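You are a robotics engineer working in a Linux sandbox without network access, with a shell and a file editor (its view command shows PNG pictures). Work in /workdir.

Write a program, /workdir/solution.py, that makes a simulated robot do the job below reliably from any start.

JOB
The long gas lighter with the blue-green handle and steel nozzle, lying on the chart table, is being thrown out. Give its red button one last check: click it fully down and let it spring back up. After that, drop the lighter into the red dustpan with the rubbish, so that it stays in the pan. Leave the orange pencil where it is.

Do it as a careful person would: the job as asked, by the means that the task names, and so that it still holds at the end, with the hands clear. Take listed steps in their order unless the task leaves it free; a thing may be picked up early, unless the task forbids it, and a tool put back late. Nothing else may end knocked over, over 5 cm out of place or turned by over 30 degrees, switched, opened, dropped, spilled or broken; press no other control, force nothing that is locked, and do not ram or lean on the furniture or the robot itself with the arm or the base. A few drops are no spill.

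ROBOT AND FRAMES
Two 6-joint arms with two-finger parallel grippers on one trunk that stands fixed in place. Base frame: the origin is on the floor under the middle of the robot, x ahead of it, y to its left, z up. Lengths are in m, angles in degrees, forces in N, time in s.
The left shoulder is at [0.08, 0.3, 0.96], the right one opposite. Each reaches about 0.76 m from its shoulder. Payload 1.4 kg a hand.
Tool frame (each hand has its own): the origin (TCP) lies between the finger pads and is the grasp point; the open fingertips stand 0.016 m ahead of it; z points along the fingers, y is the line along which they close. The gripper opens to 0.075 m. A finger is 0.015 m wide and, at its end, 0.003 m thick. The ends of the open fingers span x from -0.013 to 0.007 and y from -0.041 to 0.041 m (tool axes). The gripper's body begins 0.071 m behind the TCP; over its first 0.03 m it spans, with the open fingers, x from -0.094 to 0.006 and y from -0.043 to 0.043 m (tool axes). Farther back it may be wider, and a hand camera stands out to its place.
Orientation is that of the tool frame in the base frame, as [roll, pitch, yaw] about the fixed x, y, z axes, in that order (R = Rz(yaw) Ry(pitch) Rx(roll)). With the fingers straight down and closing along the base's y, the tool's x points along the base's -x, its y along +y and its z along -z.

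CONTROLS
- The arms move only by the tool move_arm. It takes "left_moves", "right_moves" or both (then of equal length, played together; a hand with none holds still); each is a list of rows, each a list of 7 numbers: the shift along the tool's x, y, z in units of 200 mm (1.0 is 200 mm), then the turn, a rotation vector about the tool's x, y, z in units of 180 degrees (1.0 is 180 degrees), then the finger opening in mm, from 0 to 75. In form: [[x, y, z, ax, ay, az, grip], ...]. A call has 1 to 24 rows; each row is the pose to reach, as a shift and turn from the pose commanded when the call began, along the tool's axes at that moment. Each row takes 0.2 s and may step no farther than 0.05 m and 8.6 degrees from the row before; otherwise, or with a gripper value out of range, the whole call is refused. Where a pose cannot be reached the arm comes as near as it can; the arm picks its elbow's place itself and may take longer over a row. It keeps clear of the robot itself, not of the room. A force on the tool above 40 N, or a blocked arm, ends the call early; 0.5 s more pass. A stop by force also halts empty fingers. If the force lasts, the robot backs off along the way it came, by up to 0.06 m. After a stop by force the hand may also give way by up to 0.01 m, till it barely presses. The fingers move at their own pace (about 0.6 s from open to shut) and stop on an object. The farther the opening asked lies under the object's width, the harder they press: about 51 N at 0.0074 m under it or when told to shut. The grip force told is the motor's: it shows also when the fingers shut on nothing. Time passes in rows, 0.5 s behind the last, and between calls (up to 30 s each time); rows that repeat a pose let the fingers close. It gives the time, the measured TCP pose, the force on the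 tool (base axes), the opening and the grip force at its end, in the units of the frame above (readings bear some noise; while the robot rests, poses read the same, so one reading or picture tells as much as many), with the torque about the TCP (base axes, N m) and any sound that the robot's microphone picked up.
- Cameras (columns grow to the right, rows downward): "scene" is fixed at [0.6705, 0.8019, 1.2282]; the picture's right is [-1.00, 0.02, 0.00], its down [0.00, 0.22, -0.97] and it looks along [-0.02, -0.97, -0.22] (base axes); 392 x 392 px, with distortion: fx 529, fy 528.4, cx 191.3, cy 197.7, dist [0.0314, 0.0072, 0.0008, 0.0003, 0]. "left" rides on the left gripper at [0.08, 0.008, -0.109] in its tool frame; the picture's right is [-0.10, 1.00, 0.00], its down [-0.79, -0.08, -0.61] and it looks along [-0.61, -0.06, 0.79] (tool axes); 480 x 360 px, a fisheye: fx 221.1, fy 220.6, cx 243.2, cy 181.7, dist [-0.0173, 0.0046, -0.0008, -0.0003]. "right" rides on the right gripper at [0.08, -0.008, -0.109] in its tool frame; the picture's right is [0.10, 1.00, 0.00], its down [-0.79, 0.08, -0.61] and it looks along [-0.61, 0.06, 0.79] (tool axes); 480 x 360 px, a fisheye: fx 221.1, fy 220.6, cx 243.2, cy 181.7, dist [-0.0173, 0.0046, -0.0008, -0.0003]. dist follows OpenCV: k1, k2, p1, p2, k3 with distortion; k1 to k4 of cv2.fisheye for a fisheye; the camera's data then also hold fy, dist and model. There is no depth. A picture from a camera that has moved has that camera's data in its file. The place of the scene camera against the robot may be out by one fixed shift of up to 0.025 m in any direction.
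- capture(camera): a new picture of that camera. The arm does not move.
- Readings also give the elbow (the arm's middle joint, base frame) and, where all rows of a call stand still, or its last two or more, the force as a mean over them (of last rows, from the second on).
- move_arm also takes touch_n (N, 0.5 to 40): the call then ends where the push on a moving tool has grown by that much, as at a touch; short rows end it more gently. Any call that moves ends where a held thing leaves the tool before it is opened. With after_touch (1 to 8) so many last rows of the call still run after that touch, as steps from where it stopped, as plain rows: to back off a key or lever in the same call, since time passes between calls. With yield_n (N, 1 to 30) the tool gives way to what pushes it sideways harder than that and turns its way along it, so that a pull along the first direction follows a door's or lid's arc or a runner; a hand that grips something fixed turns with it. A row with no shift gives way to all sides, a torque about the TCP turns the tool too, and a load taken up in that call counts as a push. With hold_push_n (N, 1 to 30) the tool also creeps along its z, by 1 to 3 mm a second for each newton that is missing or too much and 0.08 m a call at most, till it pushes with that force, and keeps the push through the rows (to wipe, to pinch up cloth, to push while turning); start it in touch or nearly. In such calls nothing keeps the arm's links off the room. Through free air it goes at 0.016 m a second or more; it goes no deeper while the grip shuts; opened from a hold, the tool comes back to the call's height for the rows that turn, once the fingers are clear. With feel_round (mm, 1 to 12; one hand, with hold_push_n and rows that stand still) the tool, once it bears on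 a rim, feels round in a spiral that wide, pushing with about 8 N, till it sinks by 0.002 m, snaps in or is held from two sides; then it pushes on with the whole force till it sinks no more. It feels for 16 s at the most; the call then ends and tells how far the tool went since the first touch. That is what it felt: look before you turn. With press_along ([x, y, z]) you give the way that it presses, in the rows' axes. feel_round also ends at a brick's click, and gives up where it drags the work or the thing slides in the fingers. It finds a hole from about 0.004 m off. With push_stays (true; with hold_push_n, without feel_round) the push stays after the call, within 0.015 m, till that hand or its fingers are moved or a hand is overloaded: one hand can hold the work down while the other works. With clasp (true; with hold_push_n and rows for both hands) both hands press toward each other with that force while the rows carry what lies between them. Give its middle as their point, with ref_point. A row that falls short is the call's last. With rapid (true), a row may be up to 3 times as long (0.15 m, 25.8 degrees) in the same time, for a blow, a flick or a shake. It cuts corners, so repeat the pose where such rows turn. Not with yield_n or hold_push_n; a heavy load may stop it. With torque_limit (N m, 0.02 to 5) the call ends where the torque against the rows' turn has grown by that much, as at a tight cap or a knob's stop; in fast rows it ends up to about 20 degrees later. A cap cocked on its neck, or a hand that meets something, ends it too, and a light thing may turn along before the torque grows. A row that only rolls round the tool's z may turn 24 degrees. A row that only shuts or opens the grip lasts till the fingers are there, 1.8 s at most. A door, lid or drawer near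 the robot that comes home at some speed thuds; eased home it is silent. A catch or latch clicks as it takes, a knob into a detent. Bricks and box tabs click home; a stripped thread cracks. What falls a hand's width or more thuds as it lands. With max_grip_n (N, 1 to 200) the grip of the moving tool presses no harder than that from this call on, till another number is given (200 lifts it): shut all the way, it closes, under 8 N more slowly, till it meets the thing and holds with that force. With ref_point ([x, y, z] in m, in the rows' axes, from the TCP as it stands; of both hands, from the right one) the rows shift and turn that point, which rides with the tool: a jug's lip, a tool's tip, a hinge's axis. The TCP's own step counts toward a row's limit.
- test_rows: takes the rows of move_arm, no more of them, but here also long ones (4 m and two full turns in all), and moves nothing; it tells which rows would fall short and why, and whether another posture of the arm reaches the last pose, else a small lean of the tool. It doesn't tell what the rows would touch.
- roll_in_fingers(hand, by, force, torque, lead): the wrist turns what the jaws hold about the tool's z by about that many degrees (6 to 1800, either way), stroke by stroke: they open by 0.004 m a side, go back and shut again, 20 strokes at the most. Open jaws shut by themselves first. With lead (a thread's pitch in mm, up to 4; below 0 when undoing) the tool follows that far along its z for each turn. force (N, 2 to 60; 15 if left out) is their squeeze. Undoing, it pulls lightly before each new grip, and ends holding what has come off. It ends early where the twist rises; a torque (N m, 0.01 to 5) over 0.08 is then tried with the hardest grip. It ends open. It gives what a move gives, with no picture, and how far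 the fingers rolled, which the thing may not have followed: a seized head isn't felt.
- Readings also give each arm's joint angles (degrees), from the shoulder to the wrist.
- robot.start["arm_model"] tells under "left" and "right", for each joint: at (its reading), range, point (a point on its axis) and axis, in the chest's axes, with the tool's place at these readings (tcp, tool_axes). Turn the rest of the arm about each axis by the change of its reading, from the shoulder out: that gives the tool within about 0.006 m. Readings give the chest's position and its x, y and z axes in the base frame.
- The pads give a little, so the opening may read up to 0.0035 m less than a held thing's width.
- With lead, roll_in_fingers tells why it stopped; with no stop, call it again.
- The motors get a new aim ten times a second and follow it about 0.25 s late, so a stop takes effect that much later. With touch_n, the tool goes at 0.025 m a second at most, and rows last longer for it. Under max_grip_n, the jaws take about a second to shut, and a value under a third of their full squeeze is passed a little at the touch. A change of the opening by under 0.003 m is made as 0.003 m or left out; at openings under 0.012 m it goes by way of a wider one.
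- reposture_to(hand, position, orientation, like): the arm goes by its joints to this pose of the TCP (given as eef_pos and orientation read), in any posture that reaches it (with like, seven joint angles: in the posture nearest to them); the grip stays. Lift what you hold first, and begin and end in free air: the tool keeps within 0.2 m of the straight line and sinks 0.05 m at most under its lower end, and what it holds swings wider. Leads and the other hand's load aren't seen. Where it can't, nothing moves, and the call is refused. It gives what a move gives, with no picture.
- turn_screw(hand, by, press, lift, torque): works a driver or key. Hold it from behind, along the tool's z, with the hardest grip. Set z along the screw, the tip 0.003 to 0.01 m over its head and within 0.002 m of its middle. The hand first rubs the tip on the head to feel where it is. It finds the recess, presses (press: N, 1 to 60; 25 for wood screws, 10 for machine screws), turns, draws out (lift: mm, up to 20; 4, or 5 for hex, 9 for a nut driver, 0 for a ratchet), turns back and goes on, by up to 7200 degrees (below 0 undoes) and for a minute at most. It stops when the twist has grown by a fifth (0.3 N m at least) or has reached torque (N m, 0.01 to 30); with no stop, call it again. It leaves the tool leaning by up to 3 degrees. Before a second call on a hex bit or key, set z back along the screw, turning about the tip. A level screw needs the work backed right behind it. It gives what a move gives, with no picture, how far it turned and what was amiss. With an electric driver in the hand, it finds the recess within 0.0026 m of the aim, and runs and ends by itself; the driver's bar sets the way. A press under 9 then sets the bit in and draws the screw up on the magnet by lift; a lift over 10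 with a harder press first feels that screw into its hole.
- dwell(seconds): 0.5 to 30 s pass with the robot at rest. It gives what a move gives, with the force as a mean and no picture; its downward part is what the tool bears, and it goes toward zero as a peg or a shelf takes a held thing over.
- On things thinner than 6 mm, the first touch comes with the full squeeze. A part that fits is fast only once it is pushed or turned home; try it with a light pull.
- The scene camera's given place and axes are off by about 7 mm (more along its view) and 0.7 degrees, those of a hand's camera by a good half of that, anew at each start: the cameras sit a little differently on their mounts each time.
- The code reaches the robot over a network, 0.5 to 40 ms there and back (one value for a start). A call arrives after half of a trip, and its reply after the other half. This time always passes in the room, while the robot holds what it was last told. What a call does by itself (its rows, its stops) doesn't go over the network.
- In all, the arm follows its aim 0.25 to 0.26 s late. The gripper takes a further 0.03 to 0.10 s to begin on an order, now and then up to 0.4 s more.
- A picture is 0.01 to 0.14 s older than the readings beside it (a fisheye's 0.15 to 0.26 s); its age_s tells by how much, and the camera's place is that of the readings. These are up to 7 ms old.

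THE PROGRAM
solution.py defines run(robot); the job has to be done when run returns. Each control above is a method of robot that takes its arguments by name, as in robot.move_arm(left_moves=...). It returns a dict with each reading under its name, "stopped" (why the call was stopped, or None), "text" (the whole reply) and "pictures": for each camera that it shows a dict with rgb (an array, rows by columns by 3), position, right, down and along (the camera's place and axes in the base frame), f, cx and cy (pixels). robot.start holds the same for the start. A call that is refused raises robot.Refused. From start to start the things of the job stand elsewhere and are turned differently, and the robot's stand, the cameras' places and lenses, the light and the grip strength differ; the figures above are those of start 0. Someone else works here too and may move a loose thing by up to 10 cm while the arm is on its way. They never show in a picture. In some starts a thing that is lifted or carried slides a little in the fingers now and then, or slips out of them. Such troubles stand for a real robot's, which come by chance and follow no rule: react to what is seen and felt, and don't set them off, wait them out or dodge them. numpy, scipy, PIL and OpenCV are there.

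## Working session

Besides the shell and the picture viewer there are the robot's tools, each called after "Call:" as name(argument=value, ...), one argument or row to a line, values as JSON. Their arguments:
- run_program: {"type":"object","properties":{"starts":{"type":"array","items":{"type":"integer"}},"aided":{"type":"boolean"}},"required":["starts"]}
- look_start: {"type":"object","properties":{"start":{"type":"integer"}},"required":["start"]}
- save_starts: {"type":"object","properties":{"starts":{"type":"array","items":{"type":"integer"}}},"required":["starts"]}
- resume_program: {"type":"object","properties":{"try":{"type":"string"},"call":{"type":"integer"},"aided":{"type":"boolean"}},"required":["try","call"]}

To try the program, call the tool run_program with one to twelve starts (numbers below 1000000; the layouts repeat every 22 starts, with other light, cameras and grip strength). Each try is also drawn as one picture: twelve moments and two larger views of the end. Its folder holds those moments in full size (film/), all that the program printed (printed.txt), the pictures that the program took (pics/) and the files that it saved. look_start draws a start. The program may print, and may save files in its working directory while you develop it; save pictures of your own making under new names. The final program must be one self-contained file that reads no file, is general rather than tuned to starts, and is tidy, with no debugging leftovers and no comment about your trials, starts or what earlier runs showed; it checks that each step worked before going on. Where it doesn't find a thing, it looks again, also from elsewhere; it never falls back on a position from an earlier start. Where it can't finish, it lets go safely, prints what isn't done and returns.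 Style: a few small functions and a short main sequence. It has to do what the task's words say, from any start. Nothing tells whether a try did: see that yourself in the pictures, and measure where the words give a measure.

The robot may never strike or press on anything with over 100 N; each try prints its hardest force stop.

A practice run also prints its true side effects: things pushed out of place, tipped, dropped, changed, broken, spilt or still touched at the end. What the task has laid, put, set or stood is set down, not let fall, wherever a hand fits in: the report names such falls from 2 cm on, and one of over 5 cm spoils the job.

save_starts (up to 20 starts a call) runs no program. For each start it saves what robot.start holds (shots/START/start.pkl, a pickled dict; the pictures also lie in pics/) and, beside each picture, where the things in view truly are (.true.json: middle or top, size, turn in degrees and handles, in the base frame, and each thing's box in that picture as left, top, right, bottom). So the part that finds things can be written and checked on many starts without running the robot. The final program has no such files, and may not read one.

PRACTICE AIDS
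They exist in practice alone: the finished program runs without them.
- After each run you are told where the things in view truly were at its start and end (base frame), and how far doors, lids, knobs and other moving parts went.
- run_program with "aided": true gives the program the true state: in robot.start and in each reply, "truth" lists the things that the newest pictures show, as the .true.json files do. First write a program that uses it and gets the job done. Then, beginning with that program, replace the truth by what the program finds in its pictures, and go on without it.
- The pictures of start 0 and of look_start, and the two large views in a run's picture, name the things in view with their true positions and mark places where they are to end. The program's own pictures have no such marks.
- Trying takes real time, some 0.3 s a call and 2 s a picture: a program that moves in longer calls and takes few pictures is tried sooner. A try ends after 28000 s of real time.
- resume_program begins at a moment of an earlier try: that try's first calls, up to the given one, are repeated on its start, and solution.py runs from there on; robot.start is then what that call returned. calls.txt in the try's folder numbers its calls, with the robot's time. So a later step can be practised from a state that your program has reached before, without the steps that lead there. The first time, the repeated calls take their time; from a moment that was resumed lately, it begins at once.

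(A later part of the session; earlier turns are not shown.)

View /workdir/runs/018_start118/film.png

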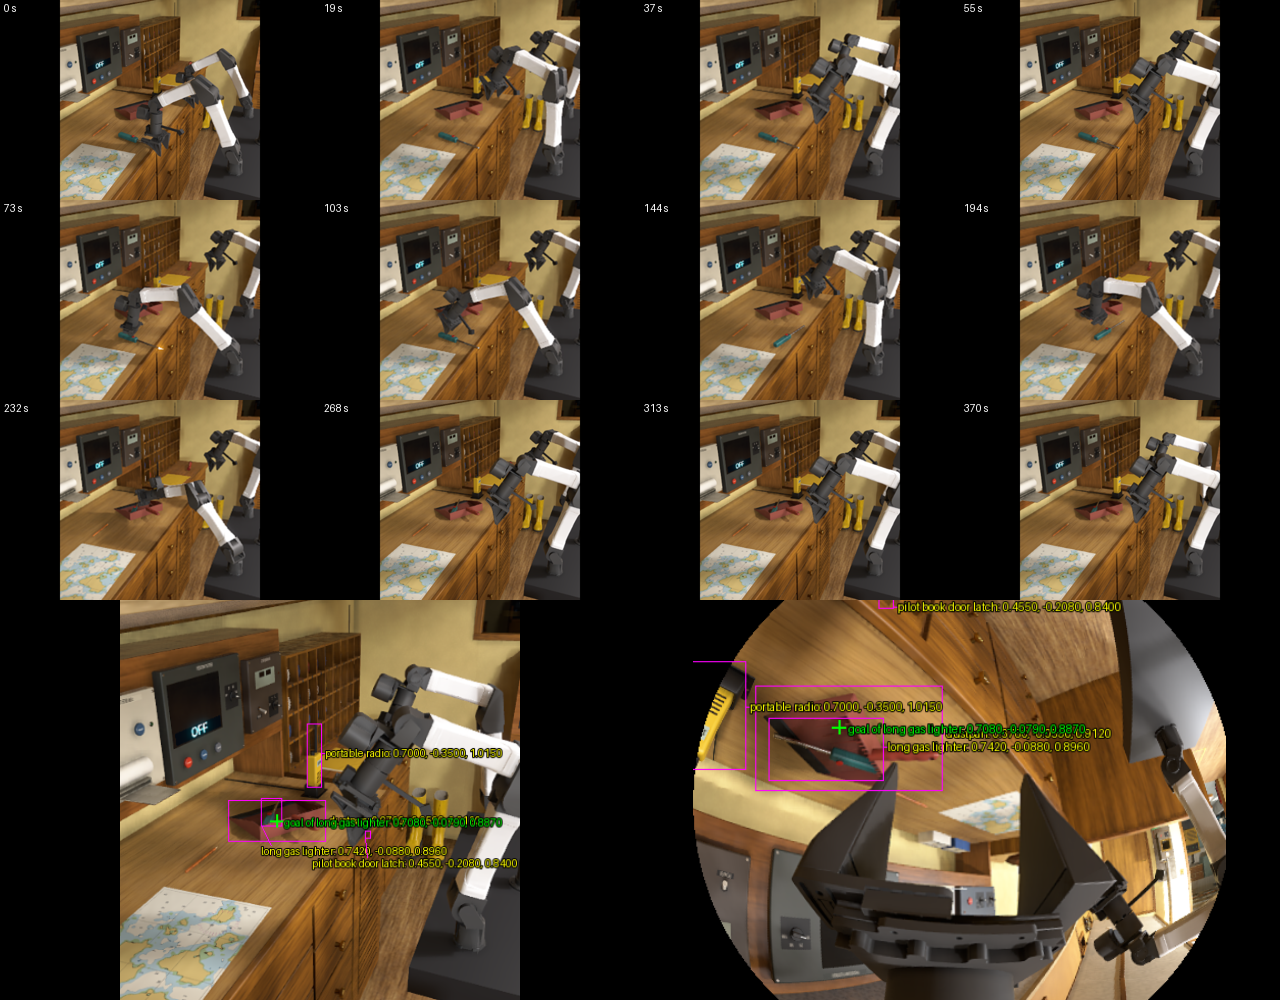

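```bash
cd /workdir/dev; wc -l p*.py; cat p0_head.py p1_shapes.py p2_vision.py
```

```text
   90 p0_head.py
   77 p1_shapes.py
  255 p2_vision.py
   33 p2b_room.py
   78 p3_chain.py
  263 p4_plan.py
  120 p5_arm.py
  140 p6_survey.py
  189 p7_job.py
   14 p9_debug.py
   17 piv.py
 1276 total
"""Click the gas lighter's button once, then put the lighter into the dustpan.

Things are found by fitting their outlines to camera pictures. Poses are 4 x 4 matrices in the base frame.
"""
import contextlib
import functools
import itertools

import cv2
import numpy as np
from scipy.optimize import least_squares
from scipy.spatial.transform import Rotation

TABLE = 0.88
UP = np.array([0.0, 0.0, 1.0])


LOG = [] #dbg
def fmt(x): #dbg
    if isinstance(x, (tuple, list)): return '(' + ' '.join(map(fmt, x)) + ')' #dbg
    if isinstance(x, np.ndarray): return np.array2string(x, precision=1, suppress_small=True, max_line_width=200) #dbg
    return f'{x:.2f}' if isinstance(x, (float, np.floating)) else str(x) #dbg
def note(*a): LOG.append(('note', ' '.join(map(fmt, a)))) #dbg
class Trouble(Exception):
    """A step could not be done."""


# ---------------------------------------------------------------- geometry

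def unit(v):
    return v / np.maximum(np.linalg.norm(v, axis=-1, keepdims=True), 1e-12)


def dot(a, b):
    return (a * b).sum(-1)


def frame(position=(0, 0, 0), turn=(0, 0, 0)):
    """Poses from positions and rotation vectors in degrees."""
    position, turn = np.broadcast_arrays(np.asarray(position, float), np.asarray(turn, float))
    pose = np.zeros(position.shape[:-1] + (4, 4))
    axes = Rotation.from_rotvec(np.radians(turn).reshape(-1, 3)).as_matrix()
    pose[..., :3, :3] = axes.reshape(turn.shape + (3,))
    pose[..., :3, 3] = position
    pose[..., 3, 3] = 1
    return pose


def about(axis, degrees):
    return frame(turn=np.multiply.outer(degrees, np.eye(3)["xyz".index(axis)]))


def inv(pose):
    return np.linalg.inv(pose)


def place(pose):
    return pose[..., :3, 3]


def carry(pose, points):
    """Points given in the frame of each pose, in the base frame."""
    return np.asarray(points, float) @ np.swapaxes(pose[..., :3, :3], -1, -2) + pose[..., None, :3, 3]


def raised(pose, height):
    return frame(np.multiply.outer(height, UP)) @ pose


def rotvec(pose):
    return np.degrees(Rotation.from_matrix(pose[:3, :3]).as_rotvec())


def alike(pose, other, shift, turn):
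    change = inv(pose) @ other
    return np.linalg.norm(place(change)) < shift and np.linalg.norm(rotvec(change)) < turn


def bearing(v):
    return np.degrees(np.arctan2(v[..., 1], v[..., 0]))


def lattice(*axes):
    return np.array(list(itertools.product(*axes)), float)


def ramp(value, low, high):
    return np.clip((value - low) / (high - low), 0, 1)


# ---------------------------------------------------------------- shapes

# The lighter's frame: origin in the middle of the handle, x towards the nozzle, z through the button.
HANDLE = np.array([0.060, 0.014, 0.012])
BUTTON = np.array([0.035, 0.0, 0.019])
NOZZLE_END = 0.195
# The pan's frame: origin on the table under the middle of the floor, x towards the lip.
PAN_BACK, PAN_KNEE, PAN_STEP, PAN_LIP, PAN_GRIP = -0.086, -0.037, 0.087, 0.130, -0.213
PAN_SIDE, PAN_HEIGHT, PAN_TOP, STEP_HEIGHT = 0.1225, 0.047, 0.064, 0.009
FINGERTIP = np.array([0.001, 0.0, 0.016])


def rounded_box(half, radius):
    ball = unit(lattice([0.01, 0.6, 1], [0.01, 0.6, 1], [0.01, 0.6, 1]))
    return (lattice([-1, 1], [-1, 1], [-1, 1])[:, None] * (half - radius + radius * ball)).reshape(-1, 3)


def disc(radius, count=16):
    angles = np.linspace(0, 2 * np.pi, count, endpoint=False)
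    return radius * np.stack([np.cos(angles), np.sin(angles), 0 * angles], -1)


def mirrored(points):
    return np.vstack([points, np.multiply(points, [1, -1, 1])])


NOZZLE = np.vstack([disc(0.005, 8)[:, ::-1] + [x, 0, 0] for x in (HANDLE[0], NOZZLE_END)])


def hand_parts(opening):
    """Convex parts of the gripper in the tool frame."""
    blade = np.array([[0.007, 0.003, 0.016], [-0.005, 0.003, 0.016], [0.007, 0.022, -0.05], [-0.06, 0.022, -0.04],
                      [0.007, 0.022, -0.07], [-0.06, 0.022, -0.07]])
    root = lattice([-0.094, -0.045], [0.022], [-0.04, -0.07])
    fingers = [(np.vstack([part, part * [1, 0, 1]]) + [0, opening / 2, 0]) * [1, side, 1]
               for part in (blade, root) for side in (1, -1)]
    body = lattice([-0.094, 0.007], [-0.045, 0.045], [-0.06, -0.09])
    barrel = np.vstack([disc(0.03, 8) + [-0.044, 0, z] for z in (-0.09, -0.15, -0.2)])
    return fingers + [body, barrel]


class Thing:
    """What a thing looks like: convex parts with their colours, and weighted probes for a coarse search."""

    def __init__(self, colour, parts, probes, rests, span):
        self.colour, self.parts, self.rests, self.span = colour, parts, rests, span
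        self.probes = [(np.array(points, float), colour, weight) for points, colour, weight in probes]


LIGHTER = Thing(
    "teal",
    parts=[(rounded_box(HANDLE, 0.0075), "handle", 0.004),
           (np.vstack([disc(0.008) + BUTTON, disc(0.008) + BUTTON - 0.003 * UP]), "red", 0.003)],
    probes=[(lattice(np.linspace(-0.052, 0.018, 8), [-0.007, 0.007], [0]), "teal", 1.0),
            (lattice([0.052], [-0.007, 0.007], [0]), "teal", 0.2),
            (disc(0.003, 4) + BUTTON - 0.002 * UP, "button", 0.3),
            (lattice(np.linspace(0.08, 0.18, 6), [0], [0]), "pale", 0.1),
            (lattice([-0.05, -0.02, 0.02, 0.05], [-0.03, 0.03], [-0.01]), "teal", -0.6),
            (lattice([-0.08, 0.08], [0], [0]), "teal", -0.4)],
    rests=[frame([0, 0, HANDLE[2]])] + [frame([0, 0, HANDLE[1]], [roll, 0, 0]) for roll in (90, -90)],
    span=0.03)

PAN = Thing(
    "red",
    parts=[(mirrored([[PAN_BACK, PAN_SIDE, 0], [PAN_BACK, PAN_SIDE, PAN_HEIGHT], [PAN_KNEE, PAN_SIDE, PAN_HEIGHT],
                      [PAN_LIP, PAN_SIDE, 0]]), "pan", 0.008),
           (mirrored([[PAN_STEP, 0.119, STEP_HEIGHT], [PAN_STEP, 0.119, 0.002], [PAN_LIP, 0.12, 0]]), "dark", 0.008)],
    probes=[(lattice(np.linspace(-0.07, 0.07, 5), np.linspace(-0.105, 0.105, 7), [0.005]), "red", 0.7),
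            (lattice(np.linspace(-0.195, -0.105, 5), [0], [0.047]), "red", 0.15),
            (lattice([0.1, 0.118], np.linspace(-0.1, 0.1, 6), [0.004]), "dark", 0.45),
            (lattice([0.1, 0.118, 0.15], np.linspace(-0.1, 0.1, 6), [0.004]), "red", -0.4),
            (lattice([-0.06, 0, 0.06], [-0.15, 0.15], [0.025]), "red", -0.3),
            (lattice([-0.12], [-0.1, -0.05, 0.05, 0.1], [0.04]), "red", -0.3)],
    rests=[frame()],
    span=0.09)


# ---------------------------------------------------------------- seeing

def colour_masks(rgb):
    """Soft masks, 0 to 1, of the colours that matter, and each pixel's tint."""
    r, g, b = np.moveaxis(cv2.GaussianBlur(rgb, (0, 0), 0.7) + 3, -1, 0)
    brightest = np.maximum(r, g)
    teal = ramp(g / r, 1.1, 1.24) * ramp(b / g, 0.62, 0.74) * ramp(b / g, 1.35, 1.2)
    red = ramp((g - b) / np.maximum(r - b, 1), 0.36, 0.26) * ramp(g / r, 0.75, 0.62)
    pale = ramp((brightest - b) / (brightest + 15), 0.41, 0.28) * (1 - teal)
    dark = pale * ramp(brightest, 175, 140)
    return dict(teal=teal, red=red, pale=pale, dark=dark, tint=np.dstack([g / r, b / r]),
                handle=0.62 * ramp(g / r, 0.76, 0.92) + 0.38 * ramp(g / r, 1.02, 1.3),
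                button=red * ramp(r / g, 1.7, 2.6),
                pan=np.minimum(red + dark, 1),
                yellow=ramp((g - b) / r, 0.42, 0.5) * ramp(g / r, 0.66, 0.72))


def sample(image, pixels):
    flat = np.clip(pixels, -9, 9999).reshape(-1, 2).astype(np.float32)
    rows = np.resize(flat, (len(flat) // 1000 + 1, 1000, 2))
    values = cv2.remap(image, rows, None, cv2.INTER_LINEAR).reshape((-1,) + image.shape[2:])
    return values[:len(flat)].reshape(pixels.shape[:-1] + image.shape[2:])


class View:
    """A picture with its camera, and the mask of the pixels that nothing of the robot is known to hide."""

    def __init__(self, picture):
        self.rgb = np.asarray(picture["rgb"], np.float32)
        self.masks = colour_masks(self.rgb)
        axes = Rotation.from_matrix(np.array([picture[k] for k in ("right", "down", "along")]).T)
        self.pose = frame(picture["position"], np.degrees(axes.as_rotvec()))
        self.focal = np.array([picture["f"], picture.get("fy", picture["f"])])
        self.centre = np.array([picture["cx"], picture["cy"]])
        self.fisheye = picture.get("model") == "fisheye"
        self.bend = [*np.array(picture.get("dist", np.zeros(4)))[3 if self.fisheye else 1::-1], 1]
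        lit = cv2.blur(self.rgb.max(-1), (3, 3)) > 8 if self.fisheye else np.ones(self.rgb.shape[:2])
        self.clear = cv2.erode(lit.astype(np.float32), np.ones((5, 5)), borderValue=0)

    def pixels(self, points):
        v = (points - place(self.pose)) @ self.pose[:3, :3]
        r = np.maximum(np.hypot(v[..., 0], v[..., 1]), 1e-9)
        t = np.arctan2(r, v[..., 2]) if self.fisheye else r / np.maximum(v[..., 2], 1e-6)
        return v[..., :2] * (t * np.polyval(self.bend, np.minimum(t * t, 2)) / r)[..., None] * self.focal + self.centre

    def rays(self, pixels):
        d = (pixels - self.centre) / self.focal
        t = s = np.maximum(np.linalg.norm(d, axis=-1), 1e-9)
        for _ in range(4):
            t = s / np.polyval(self.bend, t * t)
        t = t if self.fisheye else np.arctan(t)
        return np.concatenate([d * (np.sin(t) / s)[..., None], np.cos(t)[..., None]], -1) @ self.pose[:3, :3].T

    def on_level(self, pixels, height):
        rays = self.rays(pixels)
        return place(self.pose) + rays * ((height - self.pose[2, 3]) / np.minimum(rays[..., 2:], -1e-3))

    def outline(self, corners, spacing):
        """Points round the silhouette of a convex body, and the direction of the edge at each."""
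        rays = unit(corners - place(self.pose))
        middle = unit(rays.mean(0))
        across = unit(np.cross(middle, self.pose[:3, 0] + 0.3 * self.pose[:3, 1]))
        flat = rays @ np.stack([across, np.cross(middle, across)], -1) / np.maximum(rays @ middle, 0.02)[:, None]
        ring = corners[cv2.convexHull((1000 * flat).astype(np.float32), returnPoints=False).ravel()]
        edges = np.roll(ring, -1, 0) - ring
        ends = np.cumsum(np.linalg.norm(edges, axis=1))
        steps = np.arange(spacing / 2, ends[-1], spacing)
        which = np.searchsorted(ends, steps)
        along = unit(edges[which])
        return ring[which] + edges[which] - along * (ends[which] - steps)[:, None], along

    def hide(self, corners, margin=3):
        polygon = self.pixels(self.outline(corners, 0.003)[0])
        polygon = np.clip(polygon, -2000, 2000).round().astype(np.int32)
        cv2.fillPoly(self.clear, [polygon], 0)
        cv2.polylines(self.clear, [polygon], True, 0, 2 * margin)

    def hide_lighter(self, pose):
        for part in (LIGHTER.parts[0][0], NOZZLE):
            self.hide(carry(pose, part), 8)

    def colour(self, name, points):
        """The colour's strength at points in space, and whether they are in view."""
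        pixels = self.pixels(points)
        return sample(self.masks[name], pixels), sample(self.clear, pixels)

    def share(self, name, points):
        """The share of each set of points that is seen to have the colour."""
        return np.multiply(*self.colour(name, points)).mean(-1)


def edges_near(view, pose, part, reach):
    """For points on a part's outline: the pixel where its colour really ends, and whether there is such a pixel."""
    corners, colour, spacing = part
    points, along = view.outline(carry(pose, corners), spacing)
    pixels = view.pixels(points)
    normals = unit(view.pixels(points + 1e-4 * along) - pixels)[:, ::-1] * [1, -1]
    steps = np.arange(-reach - 2.5, reach + 2.6, 0.5)
    lines = pixels[:, None] + normals[:, None] * steps[:, None]
    windows = np.lib.stride_tricks.sliding_window_view
    inside, clear = (windows(sample(image, lines), 11, 1) for image in (view.masks[colour], view.clear))
    drop = (inside[..., :5].mean(-1) - inside[..., 6:].mean(-1)) * clear.min(-1)
    best = (drop - 0.25 * np.abs(steps[5:-5]) / reach).argmax(1)
    found = drop[np.arange(len(best)), best] > 0.3
    edge = pixels + normals * steps[5:-5][best, None]
    profile = sample(view.rgb, edge[:, None] + normals[:, None] * np.linspace(-2.5, 2.5, 11)[:, None])
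    contrast = profile[:, :1] - profile[:, -1:]
    share = np.clip(dot(profile - profile[:, -1:], contrast) / (dot(contrast, contrast) + 1), 0, 1)
    edge += normals * (0.5 * share.sum(1) - 2.75)[:, None]
    seen = clear[:, len(steps) // 2 - 5].min(-1) > 0.9
    return carry(inv(pose), points), edge, normals, found & seen, seen


class Sighting:
    """A thing's pose fitted to one picture; `doubt` gives the weighted misfit to what is known beforehand."""

    def __init__(self, view, thing, pose, doubt):
        self.view, self.pose = view, pose
        scale = view.focal[0] / np.linalg.norm(place(pose) - place(view.pose))
        for reach in np.maximum(scale * thing.span * np.array([0.3, 0.25, 0.15, 0.08, 0, 0]), 2.5):
            per_part = [edges_near(view, self.pose, part, reach) for part in thing.parts]
            points, edge, normals, found, seen = (np.concatenate(column) for column in zip(*per_part))

            def miss(step):
                return dot(view.pixels(carry(self.moved(step), points)) - edge, normals)

            def cost(step):
                error = miss(step)[found]
                return np.r_[0.7 * error / (1 + (error / (0.35 * reach)) ** 2) ** 0.35, doubt(self.moved(step))]

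            step = least_squares(cost, np.zeros(6), max_nfev=12).x
            good = found & (np.abs(miss(step)) < 1.3)
            self.pose = self.moved(step)
        self.seen = seen.mean()
        self.match = good.sum() / max(seen.sum(), 1)
        self.detail = good[len(per_part[0][0]):].mean()

    def moved(self, step):
        return self.pose @ frame(step[:3] / 1000, step[3:])


def lying(view, rest, pan):
    """The misfit of a pose to a thing that lies level with the pan, or else with the table as the camera has it."""
    def doubt(pose):
        ground = pose @ inv(rest)
        if pan:
            ground = inv(pan.pose) @ ground
            return np.r_[np.degrees(ground[:2, 2]) / 2, (ground[2, 3] - 0.001) / 0.003]
        height = carry(inv(ground), [place(view.pose)])[0, 2]
        return np.r_[np.degrees(ground[:2, 2]) / 3, (height - view.pose[2, 3] + TABLE) / 0.008]
    return doubt


def levelled(pose, rest):
    return frame([*pose[:2, 3], TABLE], [0, 0, bearing(pose[:3, 0])]) @ rest


def guesses(view, thing):
    """The best coarse poses of a thing on the table: one for each large patch of its colour within reach."""
    mask = (view.masks[thing.colour] * view.clear > 0.5).astype(np.uint8)
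    count, labels, stats, _ = cv2.connectedComponentsWithStats(mask)
    shifts = np.linspace(-thing.span, thing.span, 9)
    grid = lattice(shifts, shifts, range(0, 360, 10))
    found = []
    for label in 1 + np.argsort(-stats[1:, cv2.CC_STAT_AREA])[:8]:
        spot = np.median(view.on_level(np.argwhere(labels == label)[:, ::-1], TABLE + 0.015), 0)
        if stats[label, cv2.CC_STAT_AREA] < 30 or spot[0] < 0.05 or np.hypot(*spot[:2]) > 1.15:
            continue
        grounds = frame([*spot[:2], TABLE] + grid * [1, 1, 0], grid * [0, 0, 1])
        for rest in thing.rests:
            score = 0
            for points, colour, weight in thing.probes:
                strength, clear = view.colour(colour, carry(grounds @ rest, points))
                score = score + weight * (clear * (1.3 * strength - 0.3 if weight > 0 else strength)).mean(-1)
            turned = np.cos(np.radians(grid[:, 2] - grid[score.argmax(), 2])) < 0
            found += [(score[k], grounds[k] @ rest, rest) for k in (score.argmax(), (score * turned).argmax())]
    return sorted(found, key=lambda guess: -guess[0])


def find(view, thing, pan=None):
    """The thing as it lies on the table in this picture, or None."""
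    sightings = []
    for score, pose, rest in guesses(view, thing)[:4]:
        if score > 0.6:
            sighting = Sighting(view, thing, pose, lying(view, rest, pan))
            sighting.level = levelled(sighting.pose, rest)
            misfit = np.linalg.norm(lying(view, rest, pan)(sighting.pose))
            sighting.merit = sighting.match * sighting.seen + 0.3 * score + 0.15 * sighting.detail - 0.02 * misfit
            sighting.dbg = (round(float(score), 2), round(float(misfit), 1), [r is rest for r in thing.rests].index(True)) #dbg
            if sighting.match > 0.6 and sighting.seen > 0.45:
                sightings.append(sighting)
    best = max(sightings, key=lambda s: s.merit, default=None) #dbg
    note('find', thing.colour, best and (best.match, best.seen, best.detail, best.merit, best.dbg, 1000 * place(best.level), bearing(best.level[:3, 0]))) #dbg
    return max(sightings, key=lambda sighting: sighting.merit, default=None)


def find_both(view):
    pan = find(view, PAN)
    return find(view, LIGHTER, pan if pan and pan.merit > 1 else None), pan


def near(view, thing, pose, shift, turn):
    """The thing's outline fitted from a pose that may be off by about that shift and turn."""
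    def doubt(other):
        change = inv(pose) @ other
        return np.r_[place(change) / shift, rotvec(change) / turn]
    return Sighting(view, thing, pose, doubt)


def follow_lighter(view, pose):
    """The pose of the lying lighter, seen again from closer by."""
    sighting = near(view, LIGHTER, pose, 0.008, 3)
    note('track', sighting.match, sighting.seen, sighting.detail, 1000 * place(inv(pose) @ sighting.pose), rotvec(inv(pose) @ sighting.pose)) #dbg
    LOG.append(('fit', 'teal', sighting.pose)) #dbg
    if sighting.match < 0.6 or sighting.seen < 0.2:
        raise Trouble("the lighter has moved")
    return sighting.pose


def follow_held(view, pose):
    """The pose of the held lighter, which may have slid and swung between the pads."""
    slides = frame(np.outer([0, 0.012, 0.006, 0.006, 0.01, 0.01], UP), np.outer([0, 0, -15, 15, -28, 28], [0, 1, 0]))
    sightings = [near(view, LIGHTER, start, 0.008, 5) for start in view.tool @ slides @ inv(view.tool) @ pose]
    best = max(sightings, key=lambda s: s.match + s.detail / 4 - 0.007 * np.linalg.norm(rotvec(inv(pose) @ s.pose)))
    note('held', best.match, best.seen, best.detail, 1000 * place(inv(pose) @ best.pose), rotvec(inv(pose) @ best.pose)) #dbg
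    LOG.append(('fit', 'teal', best.pose)) #dbg
    return best.pose if best.match > 0.45 and best.seen > 0.2 else pose


def follow_pan(view, pose):
    """The pose of the pan, seen past the held lighter; it is sought all round its last place."""
    starts = pose @ frame(np.vstack([disc(0, 1), disc(0.045, 6), disc(0.09, 12)]))
    sightings = [s for s in (near(view, PAN, start, 0.02, 4) for start in starts) if s.match > 0.6 and s.seen > 0.2]
    if not sightings:
        raise Trouble("the pan is not where it was")
    best = max(sightings, key=lambda s: (s.match - 0.5) * s.seen)
    note('pan', best.match, best.seen, 1000 * place(inv(pose) @ best.pose), rotvec(inv(pose) @ best.pose)); LOG.append(('fit', 'red', best.pose)) #dbg
    return best.pose


def fingertips(views, expected_pixels):
    """Pixels of the two open fingertips: the top of what is colourless in all the pictures."""
    chroma = np.max([np.ptp(view.rgb, axis=-1) for view in views], 0)
    tips = []
    for expected in expected_pixels:
        left, top = np.round(expected - [22, 22]).astype(int)
        window = cv2.resize(cv2.GaussianBlur(chroma[top:top + 60, left:left + 45], (0, 0), 0.6), None, fx=4, fy=4)
        level = np.percentile(window, [8, 60]) @ [0.55, 0.45]
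        _, labels, stats, _ = cv2.connectedComponentsWithStats((window < level).astype(np.uint8))
        finger = np.argwhere(labels == 1 + stats[1:, cv2.CC_STAT_AREA].argmax())
        apex = finger[finger[:, 0] <= finger[:, 0].min() + 8]
        tips.append([left + (apex[:, 1].mean() - 1.5) / 4, top + (apex[:, 0].min() - 2) / 4])
    return np.array(tips)
```

```bash
cd /workdir/dev; cat p2b_room.py p3_chain.py p4_plan.py
```

```text
def mark_table(view, things):
    """Add masks of the bare table top, known by its tint round the things on it, of clutter and of the redder rim."""
    ring = np.vstack([place(thing) + disc(radius, 40) for thing in things for radius in (0.04, 0.08, 0.16)])
    tints, clear = view.colour("tint", ring)
    wooden = tints[(clear > 0.5) & (np.abs(tints[:, 0] - tints[:, 1] - 0.32) < 0.1) & (tints[:, 0] < 0.86)]
    green, blue = np.moveaxis(view.masks["tint"] - np.median(wooden if len(wooden) else tints, 0), -1, 0)
    bare = ramp(np.abs(green), 0.065, 0.035) * ramp(np.abs(blue), 0.11, 0.07)
    view.masks.update(bare=bare, clutter=cv2.dilate(1 - bare, np.ones((9, 9))),
                      rim=ramp(green, -0.02, -0.06) * ramp(blue, -0.02, -0.08))


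def find_edge(view, things):
    """The visible length and the pose of the table's front edge, its x pointing across the table."""
    heading, distance = lattice(range(-70, 71, 2), np.arange(0.25, 0.66, 0.005)).T
    edges = about("z", heading) @ frame(np.outer(distance, [1, 0, 0]) + TABLE * UP)
    places = carry(inv(edges), [place(thing) for thing in things])
    edges = edges @ frame(places.mean(1) * [0, 1, 0])
    strip = lattice([0], np.linspace(-0.5, 0.5, 41), [0])[:, None] + lattice((0.006, 0.016, 0.03), [0], [0])
    top = view.share("bare", carry(edges[:, None], strip))
    rim = view.share("rim", carry(edges[:, None], strip * [-1, 1, 1]))
    lengths = (top * rim).mean(-1) * (np.abs(places[..., 0] - 0.22) < 0.23).all(1)
    return lengths.max(), edges[lengths.argmax()]


def find_radio(view, edge):
    """The likeness and the place of the best match for a yellow upright on a dark foot."""
    spots = carry(edge, lattice(np.arange(0.1, 0.4, 0.01), np.arange(-0.7, 0.7, 0.01), [0]))
    faces = spots[:, None] - 0.03 * unit((spots[:, None] - place(view.pose)) * [1, 1, 0])
    body, foot = (faces + np.outer(heights, UP) for heights in ((0.05, 0.07, 0.09, 0.11, 0.13), (0.005, 0.02)))
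    likeness = view.share("yellow", body) * (1 + view.share("dark", foot) - view.share("yellow", foot))
    return likeness.max(), spots[likeness.argmax()]


# ---------------------------------------------------------------- kinematics

class Chain:
    """One arm in closed form. Joints: swivel, lift, elbow, wrist pitch, wrist yaw and roll, in degrees."""

    LOW = np.array([-110, -60, 15, -72, -87, -118])
    HIGH = np.array([110, 110, 158, 101, 87, 118])

    def __init__(self, model, chest):
        points = np.array(model["point"]) + chest
        self.base = np.array([*points[0][:2], points[1][2]])
        self.offset = np.linalg.norm(points[1] - self.base)
        axis = unit(np.array(model["axis"][6]))
        wrist = points[6] + axis * dot(points[5] - points[6], axis)
        self.links = np.linalg.norm(np.diff([points[1], points[3], points[4], wrist], axis=0), axis=1)
        self.wrist = np.array(model["tool_axes"]) @ (wrist - chest - model["tcp"])

    def joints(self, pose):
        """The joints for tool poses; the elbow reads 0 where the pose is out of reach."""
        upper, fore, last = self.links
        wrist = carry(pose, [self.wrist])[..., 0, :] - self.base
        out = unit(wrist * [1, 1, 0])
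        left = np.cross(UP, out)
        x, y, z = (pose[..., :3, k] for k in range(3))
        link = unit(z - left * dot(z, left)[..., None])
        hinge = np.cross(link, left)
        reach = wrist - last * link - self.offset * out
        r, h = dot(reach, out), reach[..., 2]
        elbow = np.arccos(np.clip((r * r + h * h - upper ** 2 - fore ** 2) / (2 * upper * fore), -1, 1))
        lift = np.arctan2(r, h) - np.arctan2(fore * np.sin(elbow), upper + fore * np.cos(elbow))
        pitch = (np.arctan2(dot(link, out), link[..., 2]) - lift - elbow + np.pi) % (2 * np.pi) - np.pi
        return np.degrees(np.stack([np.radians(bearing(out)), lift, elbow, pitch, np.arcsin(dot(z, left)),
                                    np.arctan2(dot(y, hinge), -dot(x, hinge))], -1))

    def pose(self, joints):
        swivel, lift, elbow, pitch, yaw, roll = joints
        pose = frame(self.base, [0, 0, swivel]) @ frame([self.offset, 0, 0])
        for angle, length in zip((lift, elbow, pitch), self.links):
            pose = pose @ about("y", angle) @ frame(length * UP)
        return pose @ about("x", -yaw) @ about("z", roll) @ frame(-self.wrist)

    def slack(self, pose):
        """Degrees left to the nearest joint limit; a nearly straight elbow counts as one."""
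        joints = self.joints(pose)
        return np.minimum(joints - self.LOW, self.HIGH - joints).min(-1)

    def nearest(self, pose):
        """The joints for a pose; if it is out of reach, those that keep its place and come closest in turn."""
        joints = self.joints(pose)
        if self.slack(pose) > 0:
            return joints

        def miss(angles):
            error = inv(pose) @ self.pose(angles)
            return np.r_[1000 * place(error), rotvec(error)]

        return least_squares(miss, np.clip(joints, self.LOW + 1, self.HIGH - 1), bounds=(self.LOW, self.HIGH)).x

    def lifted(self, pose, height):
        """The pose raised straight up, leaning as a turn of the shoulder would make it, so that it stays in reach."""
        away = unit((carry(pose, [self.wrist])[..., 0, :] - self.base) * [1, 1, 0])
        angle = np.degrees(height / dot(place(pose) - self.base, away))
        return frame(place(pose) + height * UP, np.cross(away, UP) * angle[..., None]) @ frame(-place(pose)) @ pose

    def path(self, first, last, step=0.035):
        """Poses with the joints turning evenly from the first angles to the last, in steps that fit a row."""
        for count in itertools.count(int(np.abs(last - first).max() / 8) + 1):
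            poses = np.array([self.pose(q) for q in np.linspace(first, last, count + 1)])
            steps = inv(poses[:-1]) @ poses[1:]
            if all(np.linalg.norm(place(s)) < step and np.linalg.norm(rotvec(s)) < 8 for s in steps):
                return poses

    def sinking(self, joints):
        """How far the fingertips sink for each joint's turn, in metres a radian."""
        heights = [carry(self.pose(joints + step), [FINGERTIP])[0, 2] for step in 0.01 * np.eye(7, 6)]
        return (heights[6] - np.array(heights[:6])) / np.radians(0.01)


# ---------------------------------------------------------------- planning

FINGERS_DOWN = about("y", 180)
HOVER = 0.08
JAWS_APART, JAWS_OPEN = 0.046, 0.075
HANDLE_PLACES, NOZZLE_PLACES = (-0.03, 0.005, 0.035), (0.1, 0.145)
INSTRUMENT_DEPTH, INSTRUMENT_HEIGHT = 0.345, 0.17
RADIO_RADIUS, RADIO_HEIGHT = 0.06, 0.29
RELAY_COST = 5


def filled(corners, spacing):
    """Points on all lines between the corners, thinned to the given spacing."""
    shares = np.linspace(0, 1, 9)[:, None, None, None]
    points = np.vstack([corners, (corners[:, None] * shares + corners[None] * (1 - shares)).reshape(-1, 3)])
    return points[np.unique(np.round(points / spacing), axis=0, return_index=True)[1]]


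@functools.cache
def hand_points(opening):
    """Points that stand for the gripper, its camera and the wrist in clearance checks."""
    parts = hand_parts(opening)
    camera = lattice([0.074, 0.1], [-0.018, 0.018], [-0.105, -0.133])
    stalk = lattice(np.linspace(0, 0.07, 5), [0], [-0.115])
    tips = np.vstack([blade[blade[:, 2] > 0] for blade in parts[:2]])
    return np.vstack([tips, camera, stalk] + [filled(blade, 0.012) for blade in parts[:2]]
                     + [filled(part, 0.03) for part in parts[2:]])


def wrist_motor(chain, pose):
    """Points on the motor that stands out from the wrist."""
    wrist = carry(pose, [chain.wrist])
    left = np.cross(UP, unit((wrist - chain.base) * [1, 1, 0]))
    out = unit(np.cross(pose[..., None, :3, 2], left))
    ring = lattice([0.1], [-0.033, 0.033], [-0.033, 0.033])
    return wrist + out * ring[:, :1] + left * ring[:, 1:2] + np.cross(out, left) * ring[:, 2:]


LIGHTER_POINTS = np.vstack([lattice(np.linspace(-0.058, 0.058, 9), [-0.012, 0.012], [-0.01, 0.01]),
                            lattice(np.linspace(0.07, NOZZLE_END, 12), [0], [0])])


class World:
    """Where things are, as last seen, and a picture of the whole table. The radio's place counts from the pan's."""

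    def __init__(self):
        self.lighter = self.pan = self.edge = self.radio = self.overview = None

    def middle(self):
        """The place to look at: between the things, or straight ahead while neither has been seen."""
        known = [place(pose) for pose in (self.lighter, self.pan) if pose is not None]
        return np.mean(known or [[0.7, 0, TABLE]], 0)

    def depth(self, points):
        """How far points lie behind the table's front edge."""
        return (points - place(self.edge)) @ self.edge[:3, 0]

    def pan_heights(self, points, margin):
        """The pan's height under each point, all its parts being wider by the margin."""
        x, y = np.moveaxis(((points - place(self.pan)) @ self.pan[:3, :3])[..., :2], -1, 0)
        y = np.abs(y)
        footprint = (x > PAN_BACK - margin) & (x < PAN_LIP + margin) & (y < PAN_SIDE + margin)
        hollow = (x > PAN_BACK + 0.012 + margin) & (y < PAN_SIDE - 0.003 - margin)
        grip = (x > PAN_GRIP - margin) & (x < PAN_BACK + 0.012 + margin) & (y < 0.013 + margin)
        floor = np.where(x > PAN_STEP - margin, STEP_HEIGHT, 0.002)
        wall = np.interp(x - margin, [PAN_KNEE, PAN_LIP], [PAN_HEIGHT, 0])
        return np.where(grip, PAN_TOP, footprint * np.where(hollow, floor, np.maximum(wall, floor)))

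    def gap(self, points, margin):
        """The least height of a set of points over the things under them; below 0 also among the instruments."""
        gaps = points[..., 2] - TABLE
        barred = np.zeros(gaps.shape, bool)
        if self.edge is not None:
            barred |= (self.depth(points) > INSTRUMENT_DEPTH - margin) & (gaps > INSTRUMENT_HEIGHT - margin)
        if self.radio is not None and self.pan is not None:
            distance = np.linalg.norm((points - place(self.pan) - self.radio)[..., :2], axis=-1)
            barred |= (distance < RADIO_RADIUS + margin) & (gaps < RADIO_HEIGHT)
        if self.pan is not None:
            gaps = gaps - self.pan_heights(points, margin)
        return np.where(barred, -0.05, gaps).min(-1)


def body(chain, poses, opening):
    return np.concatenate([carry(poses, hand_points(opening)), wrist_motor(chain, poses)], -2)


def strain(chain, poses):
    """A cost for coming near the joints' limits; infinite beyond them."""
    slack = chain.slack(poses)
    return np.where(slack > 3, 2 * ramp(slack, 15, 3) ** 2, np.inf)


def crowding(world, chain, poses, opening):
    """A cost for coming near other things, at the poses and on the way down to them; infinite for a hit."""
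    points = body(chain, poses, opening)
    hit = (world.gap(points, 0.002) < 0) | (world.gap(body(chain, chain.lifted(poses, HOVER), opening), 0.004) < 0)
    cost = sum(price * (world.gap(points, margin) < 0) for margin, price in ((0.008, 3), (0.016, 1), (0.028, 0.5)))
    bulk = points[..., np.r_[hand_points(opening)[:, 2] < -0.02, [True] * 4], :]
    return np.where(hit, np.inf, cost + 8 * ramp(world.gap(bulk, 0.004), 0.025, 0.005) ** 2)


def cheapest(costs, extra, count=1):
    """Indices and totals of the best candidates, working out the dear extra cost only as far as needed."""
    order = np.argsort(costs)[:min(np.isfinite(costs).sum(), 3000)]
    totals = np.full(len(order), np.inf)
    for first in range(0, len(order), 150):
        batch = order[first:first + 150]
        if costs[batch[0]] > np.sort(totals)[:count][-1]:
            break
        totals[first:first + 150] = costs[batch] + extra(batch)
    best = [k for k in np.argsort(totals)[:count] if np.isfinite(totals[k])]
    return order[best], totals[best]


def ground_frame(lighter):
    """The lighter's frame turned about its length so that z is as near as can be to straight up."""
    pose = lighter.copy()
    pose[:3, 1] = unit(np.cross(UP, pose[:3, 0]))
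    pose[:3, 2] = np.cross(pose[:3, 0], pose[:3, 1])
    return pose


def plan_press(world, chain):
    """The cost and the tool's pose, in the lighter's frame, for the shut fingertips on the button."""
    yaw, pitch, roll = lattice(range(0, 360, 15), range(-36, 37, 6), range(-60, 61, 6)).T
    poses = about("z", yaw) @ about("x", roll) @ about("y", pitch) @ FINGERS_DOWN
    down = -poses[:, 2, :3]
    contact = FINGERTIP + np.clip(5 * down, -1, 1) * [0.004, 0.002, 0]
    poses[:, :3, 3] = BUTTON - (poses[:, :3, :3] @ contact[..., None])[..., 0]
    tools = world.lighter @ poses
    costs = ((pitch / 20) ** 2 + (roll / 20) ** 2 + strain(chain, tools)
             + 0.8 * np.sin(np.radians(yaw)) ** 2 + 0.8 * np.sin(np.radians(yaw / 2)) ** 2)

    def extra(batch):
        x, y, z = np.moveaxis(carry(poses[batch], hand_points(0)[hand_points(0)[:, 2] < -0.02]), -1, 0)
        on_lighter = (np.abs(y) < 0.025) & (x > -0.07) & (z < np.where(x > 0.07, 0.02, 0.03))
        return crowding(world, chain, tools[batch], 0) + np.where(on_lighter.any(-1), np.inf, 0)

    best, total = cheapest(costs, extra)
    return (total[0], poses[best[0]]) if len(best) else (np.inf, None)


def grasps(x):
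    """Tool poses at a place along the lighter, in its ground frame, and their costs: a row of rolls for each hold."""
    on_nozzle = x > HANDLE[0]
    pitches, rolls = ((-36, -27, -18), (-7, 0, 7)) if on_nozzle else (range(-36, 37, 9), range(-35, 36, 7))
    flip, pitch, roll = lattice((0, 180), pitches, rolls).T
    poses = about("x", roll) @ about("z", flip) @ about("y", pitch) @ FINGERS_DOWN
    poses[:, :3, 3] = [x, 0, 0] - poses[:, :3, 2] * [0.007, FINGERTIP[2], 0]
    tips = carry(poses, lattice([-0.005, 0.007], [-0.026, 0.026], [FINGERTIP[2]]))
    depth = 0.008 + 0.0038 * np.maximum(ramp(np.abs(roll), 0, 21), on_nozzle)
    imbalance = 80 * x if on_nozzle else ((x - 0.005) / 0.028) ** 2
    costs = imbalance + (pitch / 28) ** 2 + (roll / 14) ** 2 + (roll / 13) ** 4
    return raised(poses, -depth - tips[..., 2].min(-1)).reshape(-1, len(rolls), 4, 4), costs.reshape(-1, len(rolls))


def plan_grasps(world, chain, places):
    """The cost and the best tool pose of each hold that the arm can take on the lighter as it lies."""
    for poses, costs in map(grasps, places):
        tools = ground_frame(world.lighter) @ poses
        costs += strain(chain, tools)
        in_reach = np.isfinite(costs)
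        costs[in_reach] += crowding(world, chain, tools[in_reach], JAWS_APART)
        yield from ((row.min(), rolls[row.argmin()]) for row, rolls in zip(costs, poses) if np.isfinite(row.min()))


def gripped(grasp):
    """The tool in the lighter's frame once the pads lie flat on the handle, with z on the side of the wrist."""
    lighter = inv(grasp)
    x = unit(lighter[:3, 0] * [1, 0, 1])
    z = np.cross(x, [0, 1, 0]) * -np.sign(x[0])
    lighter[:3] = np.transpose([x, np.cross(z, x), z, place(lighter) * [1, 0, 1]])
    return inv(lighter)


def misplacement(poses):
    """How badly the lighter lies at these poses in the pan's frame: near or over its walls, or out over the lip."""
    butt, neck, tip, middle = np.moveaxis(carry(poses, lattice([-0.052, 0.052, NOZZLE_END, 0.068], [0], [0])), -2, 0)
    cost = (np.hypot(middle[..., 0], middle[..., 1]) / 0.05) ** 2
    for point, radius in ((butt, 0.016), (neck, 0.016), (tip, 0.005)):
        room = np.minimum(PAN_SIDE - 0.003 - np.abs(point[..., 1]), point[..., 0] - PAN_BACK - 0.012) - radius
        front = (PAN_LIP if point is tip else PAN_STEP - radius) - point[..., 0]
        cost = cost + (np.minimum(room - 0.018, 0) / 0.009) ** 2 + (np.minimum(front - 0.005, 0) / 0.018) ** 2
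    return cost


@functools.cache
def pan_spots():
    """Good poses for the lighter in the pan's frame, a few for each direction, and their costs."""
    spots = []
    for yaw in range(0, 360, 6):
        poses = frame(lattice(np.arange(-0.06, 0.07, 0.01), np.arange(-0.08, 0.09, 0.01), [0.014]), [0, 0, yaw])
        poses = poses @ frame([-0.068, 0, 0])
        costs = misplacement(poses)
        spots += [(poses[k], costs[k]) for k in np.argsort(costs)[[0, 1, 2, 4, 6, 9, 13, 18, 24]] if costs[k] < 20]
    return np.array([pose for pose, _ in spots]), np.array([cost for _, cost in spots])


def plan_release(world, chain, hold, spots=None):
    """The cost and the tool's pose for letting go, in the pan or at other spots, with a hold from `gripped`."""
    poses, spot_costs = spots or (world.pan @ pan_spots()[0], pan_spots()[1])
    pitch, roll = lattice(range(-30, 31, 10), range(-80, 81, 10)).T
    leans = about("y", pitch) @ about("x", roll)
    clear = np.concatenate([carry(leans, LIGHTER_POINTS), carry(leans @ hold, hand_points(JAWS_APART))], 1)
    rise = np.maximum(-0.010 - clear[..., 2].min(-1), 0)
    lighters = (poses[:, None] @ raised(leans, rise)).reshape(-1, 4, 4)
    rise = np.tile(rise, len(poses))
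    tools = lighters @ hold
    costs = (spot_costs[:, None] + (pitch / 25) ** 2 + (roll / 45) ** 2).ravel()
    costs += (rise / 0.02) ** 2 + strain(chain, tools)
    extra_rise = np.zeros(len(costs))

    def extra(batch):
        bulk = body(chain, tools[batch], JAWS_APART)
        low = np.minimum(world.gap(bulk, 0.012) - 0.003, world.gap(carry(lighters[batch], LIGHTER_POINTS), 0.003))
        extra_rise[batch] = more = np.maximum(-low, 0)
        final = raised(tools[batch], more)
        return (((rise[batch] + more) ** 2 - rise[batch] ** 2) / 0.02 ** 2 + crowding(world, chain, final, JAWS_APART)
                + np.where(chain.slack(final) > 3, 0, np.inf))

    best, total = cheapest(costs, extra)
    if len(best): k=best[0]; globals()['DBG']=[float(x) for x in (round(spot_costs[k//len(pitch)],1),pitch[k%len(pitch)],roll[k%len(pitch)],round((rise[k]+extra_rise[k])*1000))] #dbg
    return (total[0], raised(tools[best[0]], extra_rise[best[0]])) if len(best) else (np.inf, None)


def table_spots(world, arms):
    """Free poses for the lighter on the table, and the cost of bringing it to the pan from each."""
    grid = lattice(np.arange(0.06, 0.2, 0.025), np.arange(-0.3, 0.31, 0.025), range(0, 360, 15))
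    spots = world.edge @ frame(grid * [1, 1, 0] + 0.014 * UP, grid * [0, 0, 1])
    points = carry(spots, LIGHTER_POINTS)
    spots = spots[(world.gap(points, 0.035) > 0.003) & (world.depth(points).min(-1) > 0.04)]
    onward = np.full(len(spots), np.inf)
    holds = [(poses[costs < 10], costs[costs < 10]) for x in HANDLE_PLACES for poses, costs in zip(*grasps(x))]
    for arm, (poses, costs) in itertools.product(arms, holds):
        letting_go, _ = plan_release(world, arm.chain, gripped(poses[costs.argmin()]))
        totals = costs + strain(arm.chain, spots[:, None] @ poses) + letting_go
        better = np.flatnonzero(totals.min(-1) < onward)
        hands = body(arm.chain, spots[better] @ poses[totals[better].argmin(-1)], JAWS_APART)
        onward[better] = np.minimum(onward[better], totals[better].min(-1) + 6 * (world.gap(hands, 0.03) < 0))
    footprint = lattice(np.linspace(-0.07, 0.2, 16), [-0.025, 0, 0.025], [-0.014])
    costs = RELAY_COST + onward + 20 * world.overview.share("clutter", carry(spots, footprint))
    best = np.argsort(costs)[:900]
    return spots[best], costs[best]


def plan_carry(world, arms, options):
    """Of options (cost, arm, grasp), the best arm, grasp and pose for letting go: in the pan, or on the way there."""
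    best = np.inf, None, None, None
    for relay in (False, True):
        spots = table_spots(world, arms) if relay else None
        for cost, arm, grasp in sorted(options, key=lambda option: option[0]):
            if cost + relay * RELAY_COST < best[0]:
                more, release = plan_release(world, arm.chain, gripped(grasp), spots)
                if cost + more < best[0]: keep = arm.name, relay, cost + more, cost, 'spot/pitch/roll/rise', DBG, 'tilts', np.degrees(np.arccos(-grasp[2, 2])), np.degrees(np.arccos(-release[2, 2])), 'x', 1000 * grasp[0, 3], 'roll', np.degrees(np.arcsin(grasp[2, 1])) #dbg
                best = min(best, (cost + more, arm, grasp, release), key=lambda plan: plan[0])
        if best[0] < 2 * RELAY_COST:
            break
    if best[1] is None:
        raise Trouble("no hand can bring the lighter to the pan")
    note('CARRY plan', *keep) #dbg
    return best[1:]
```

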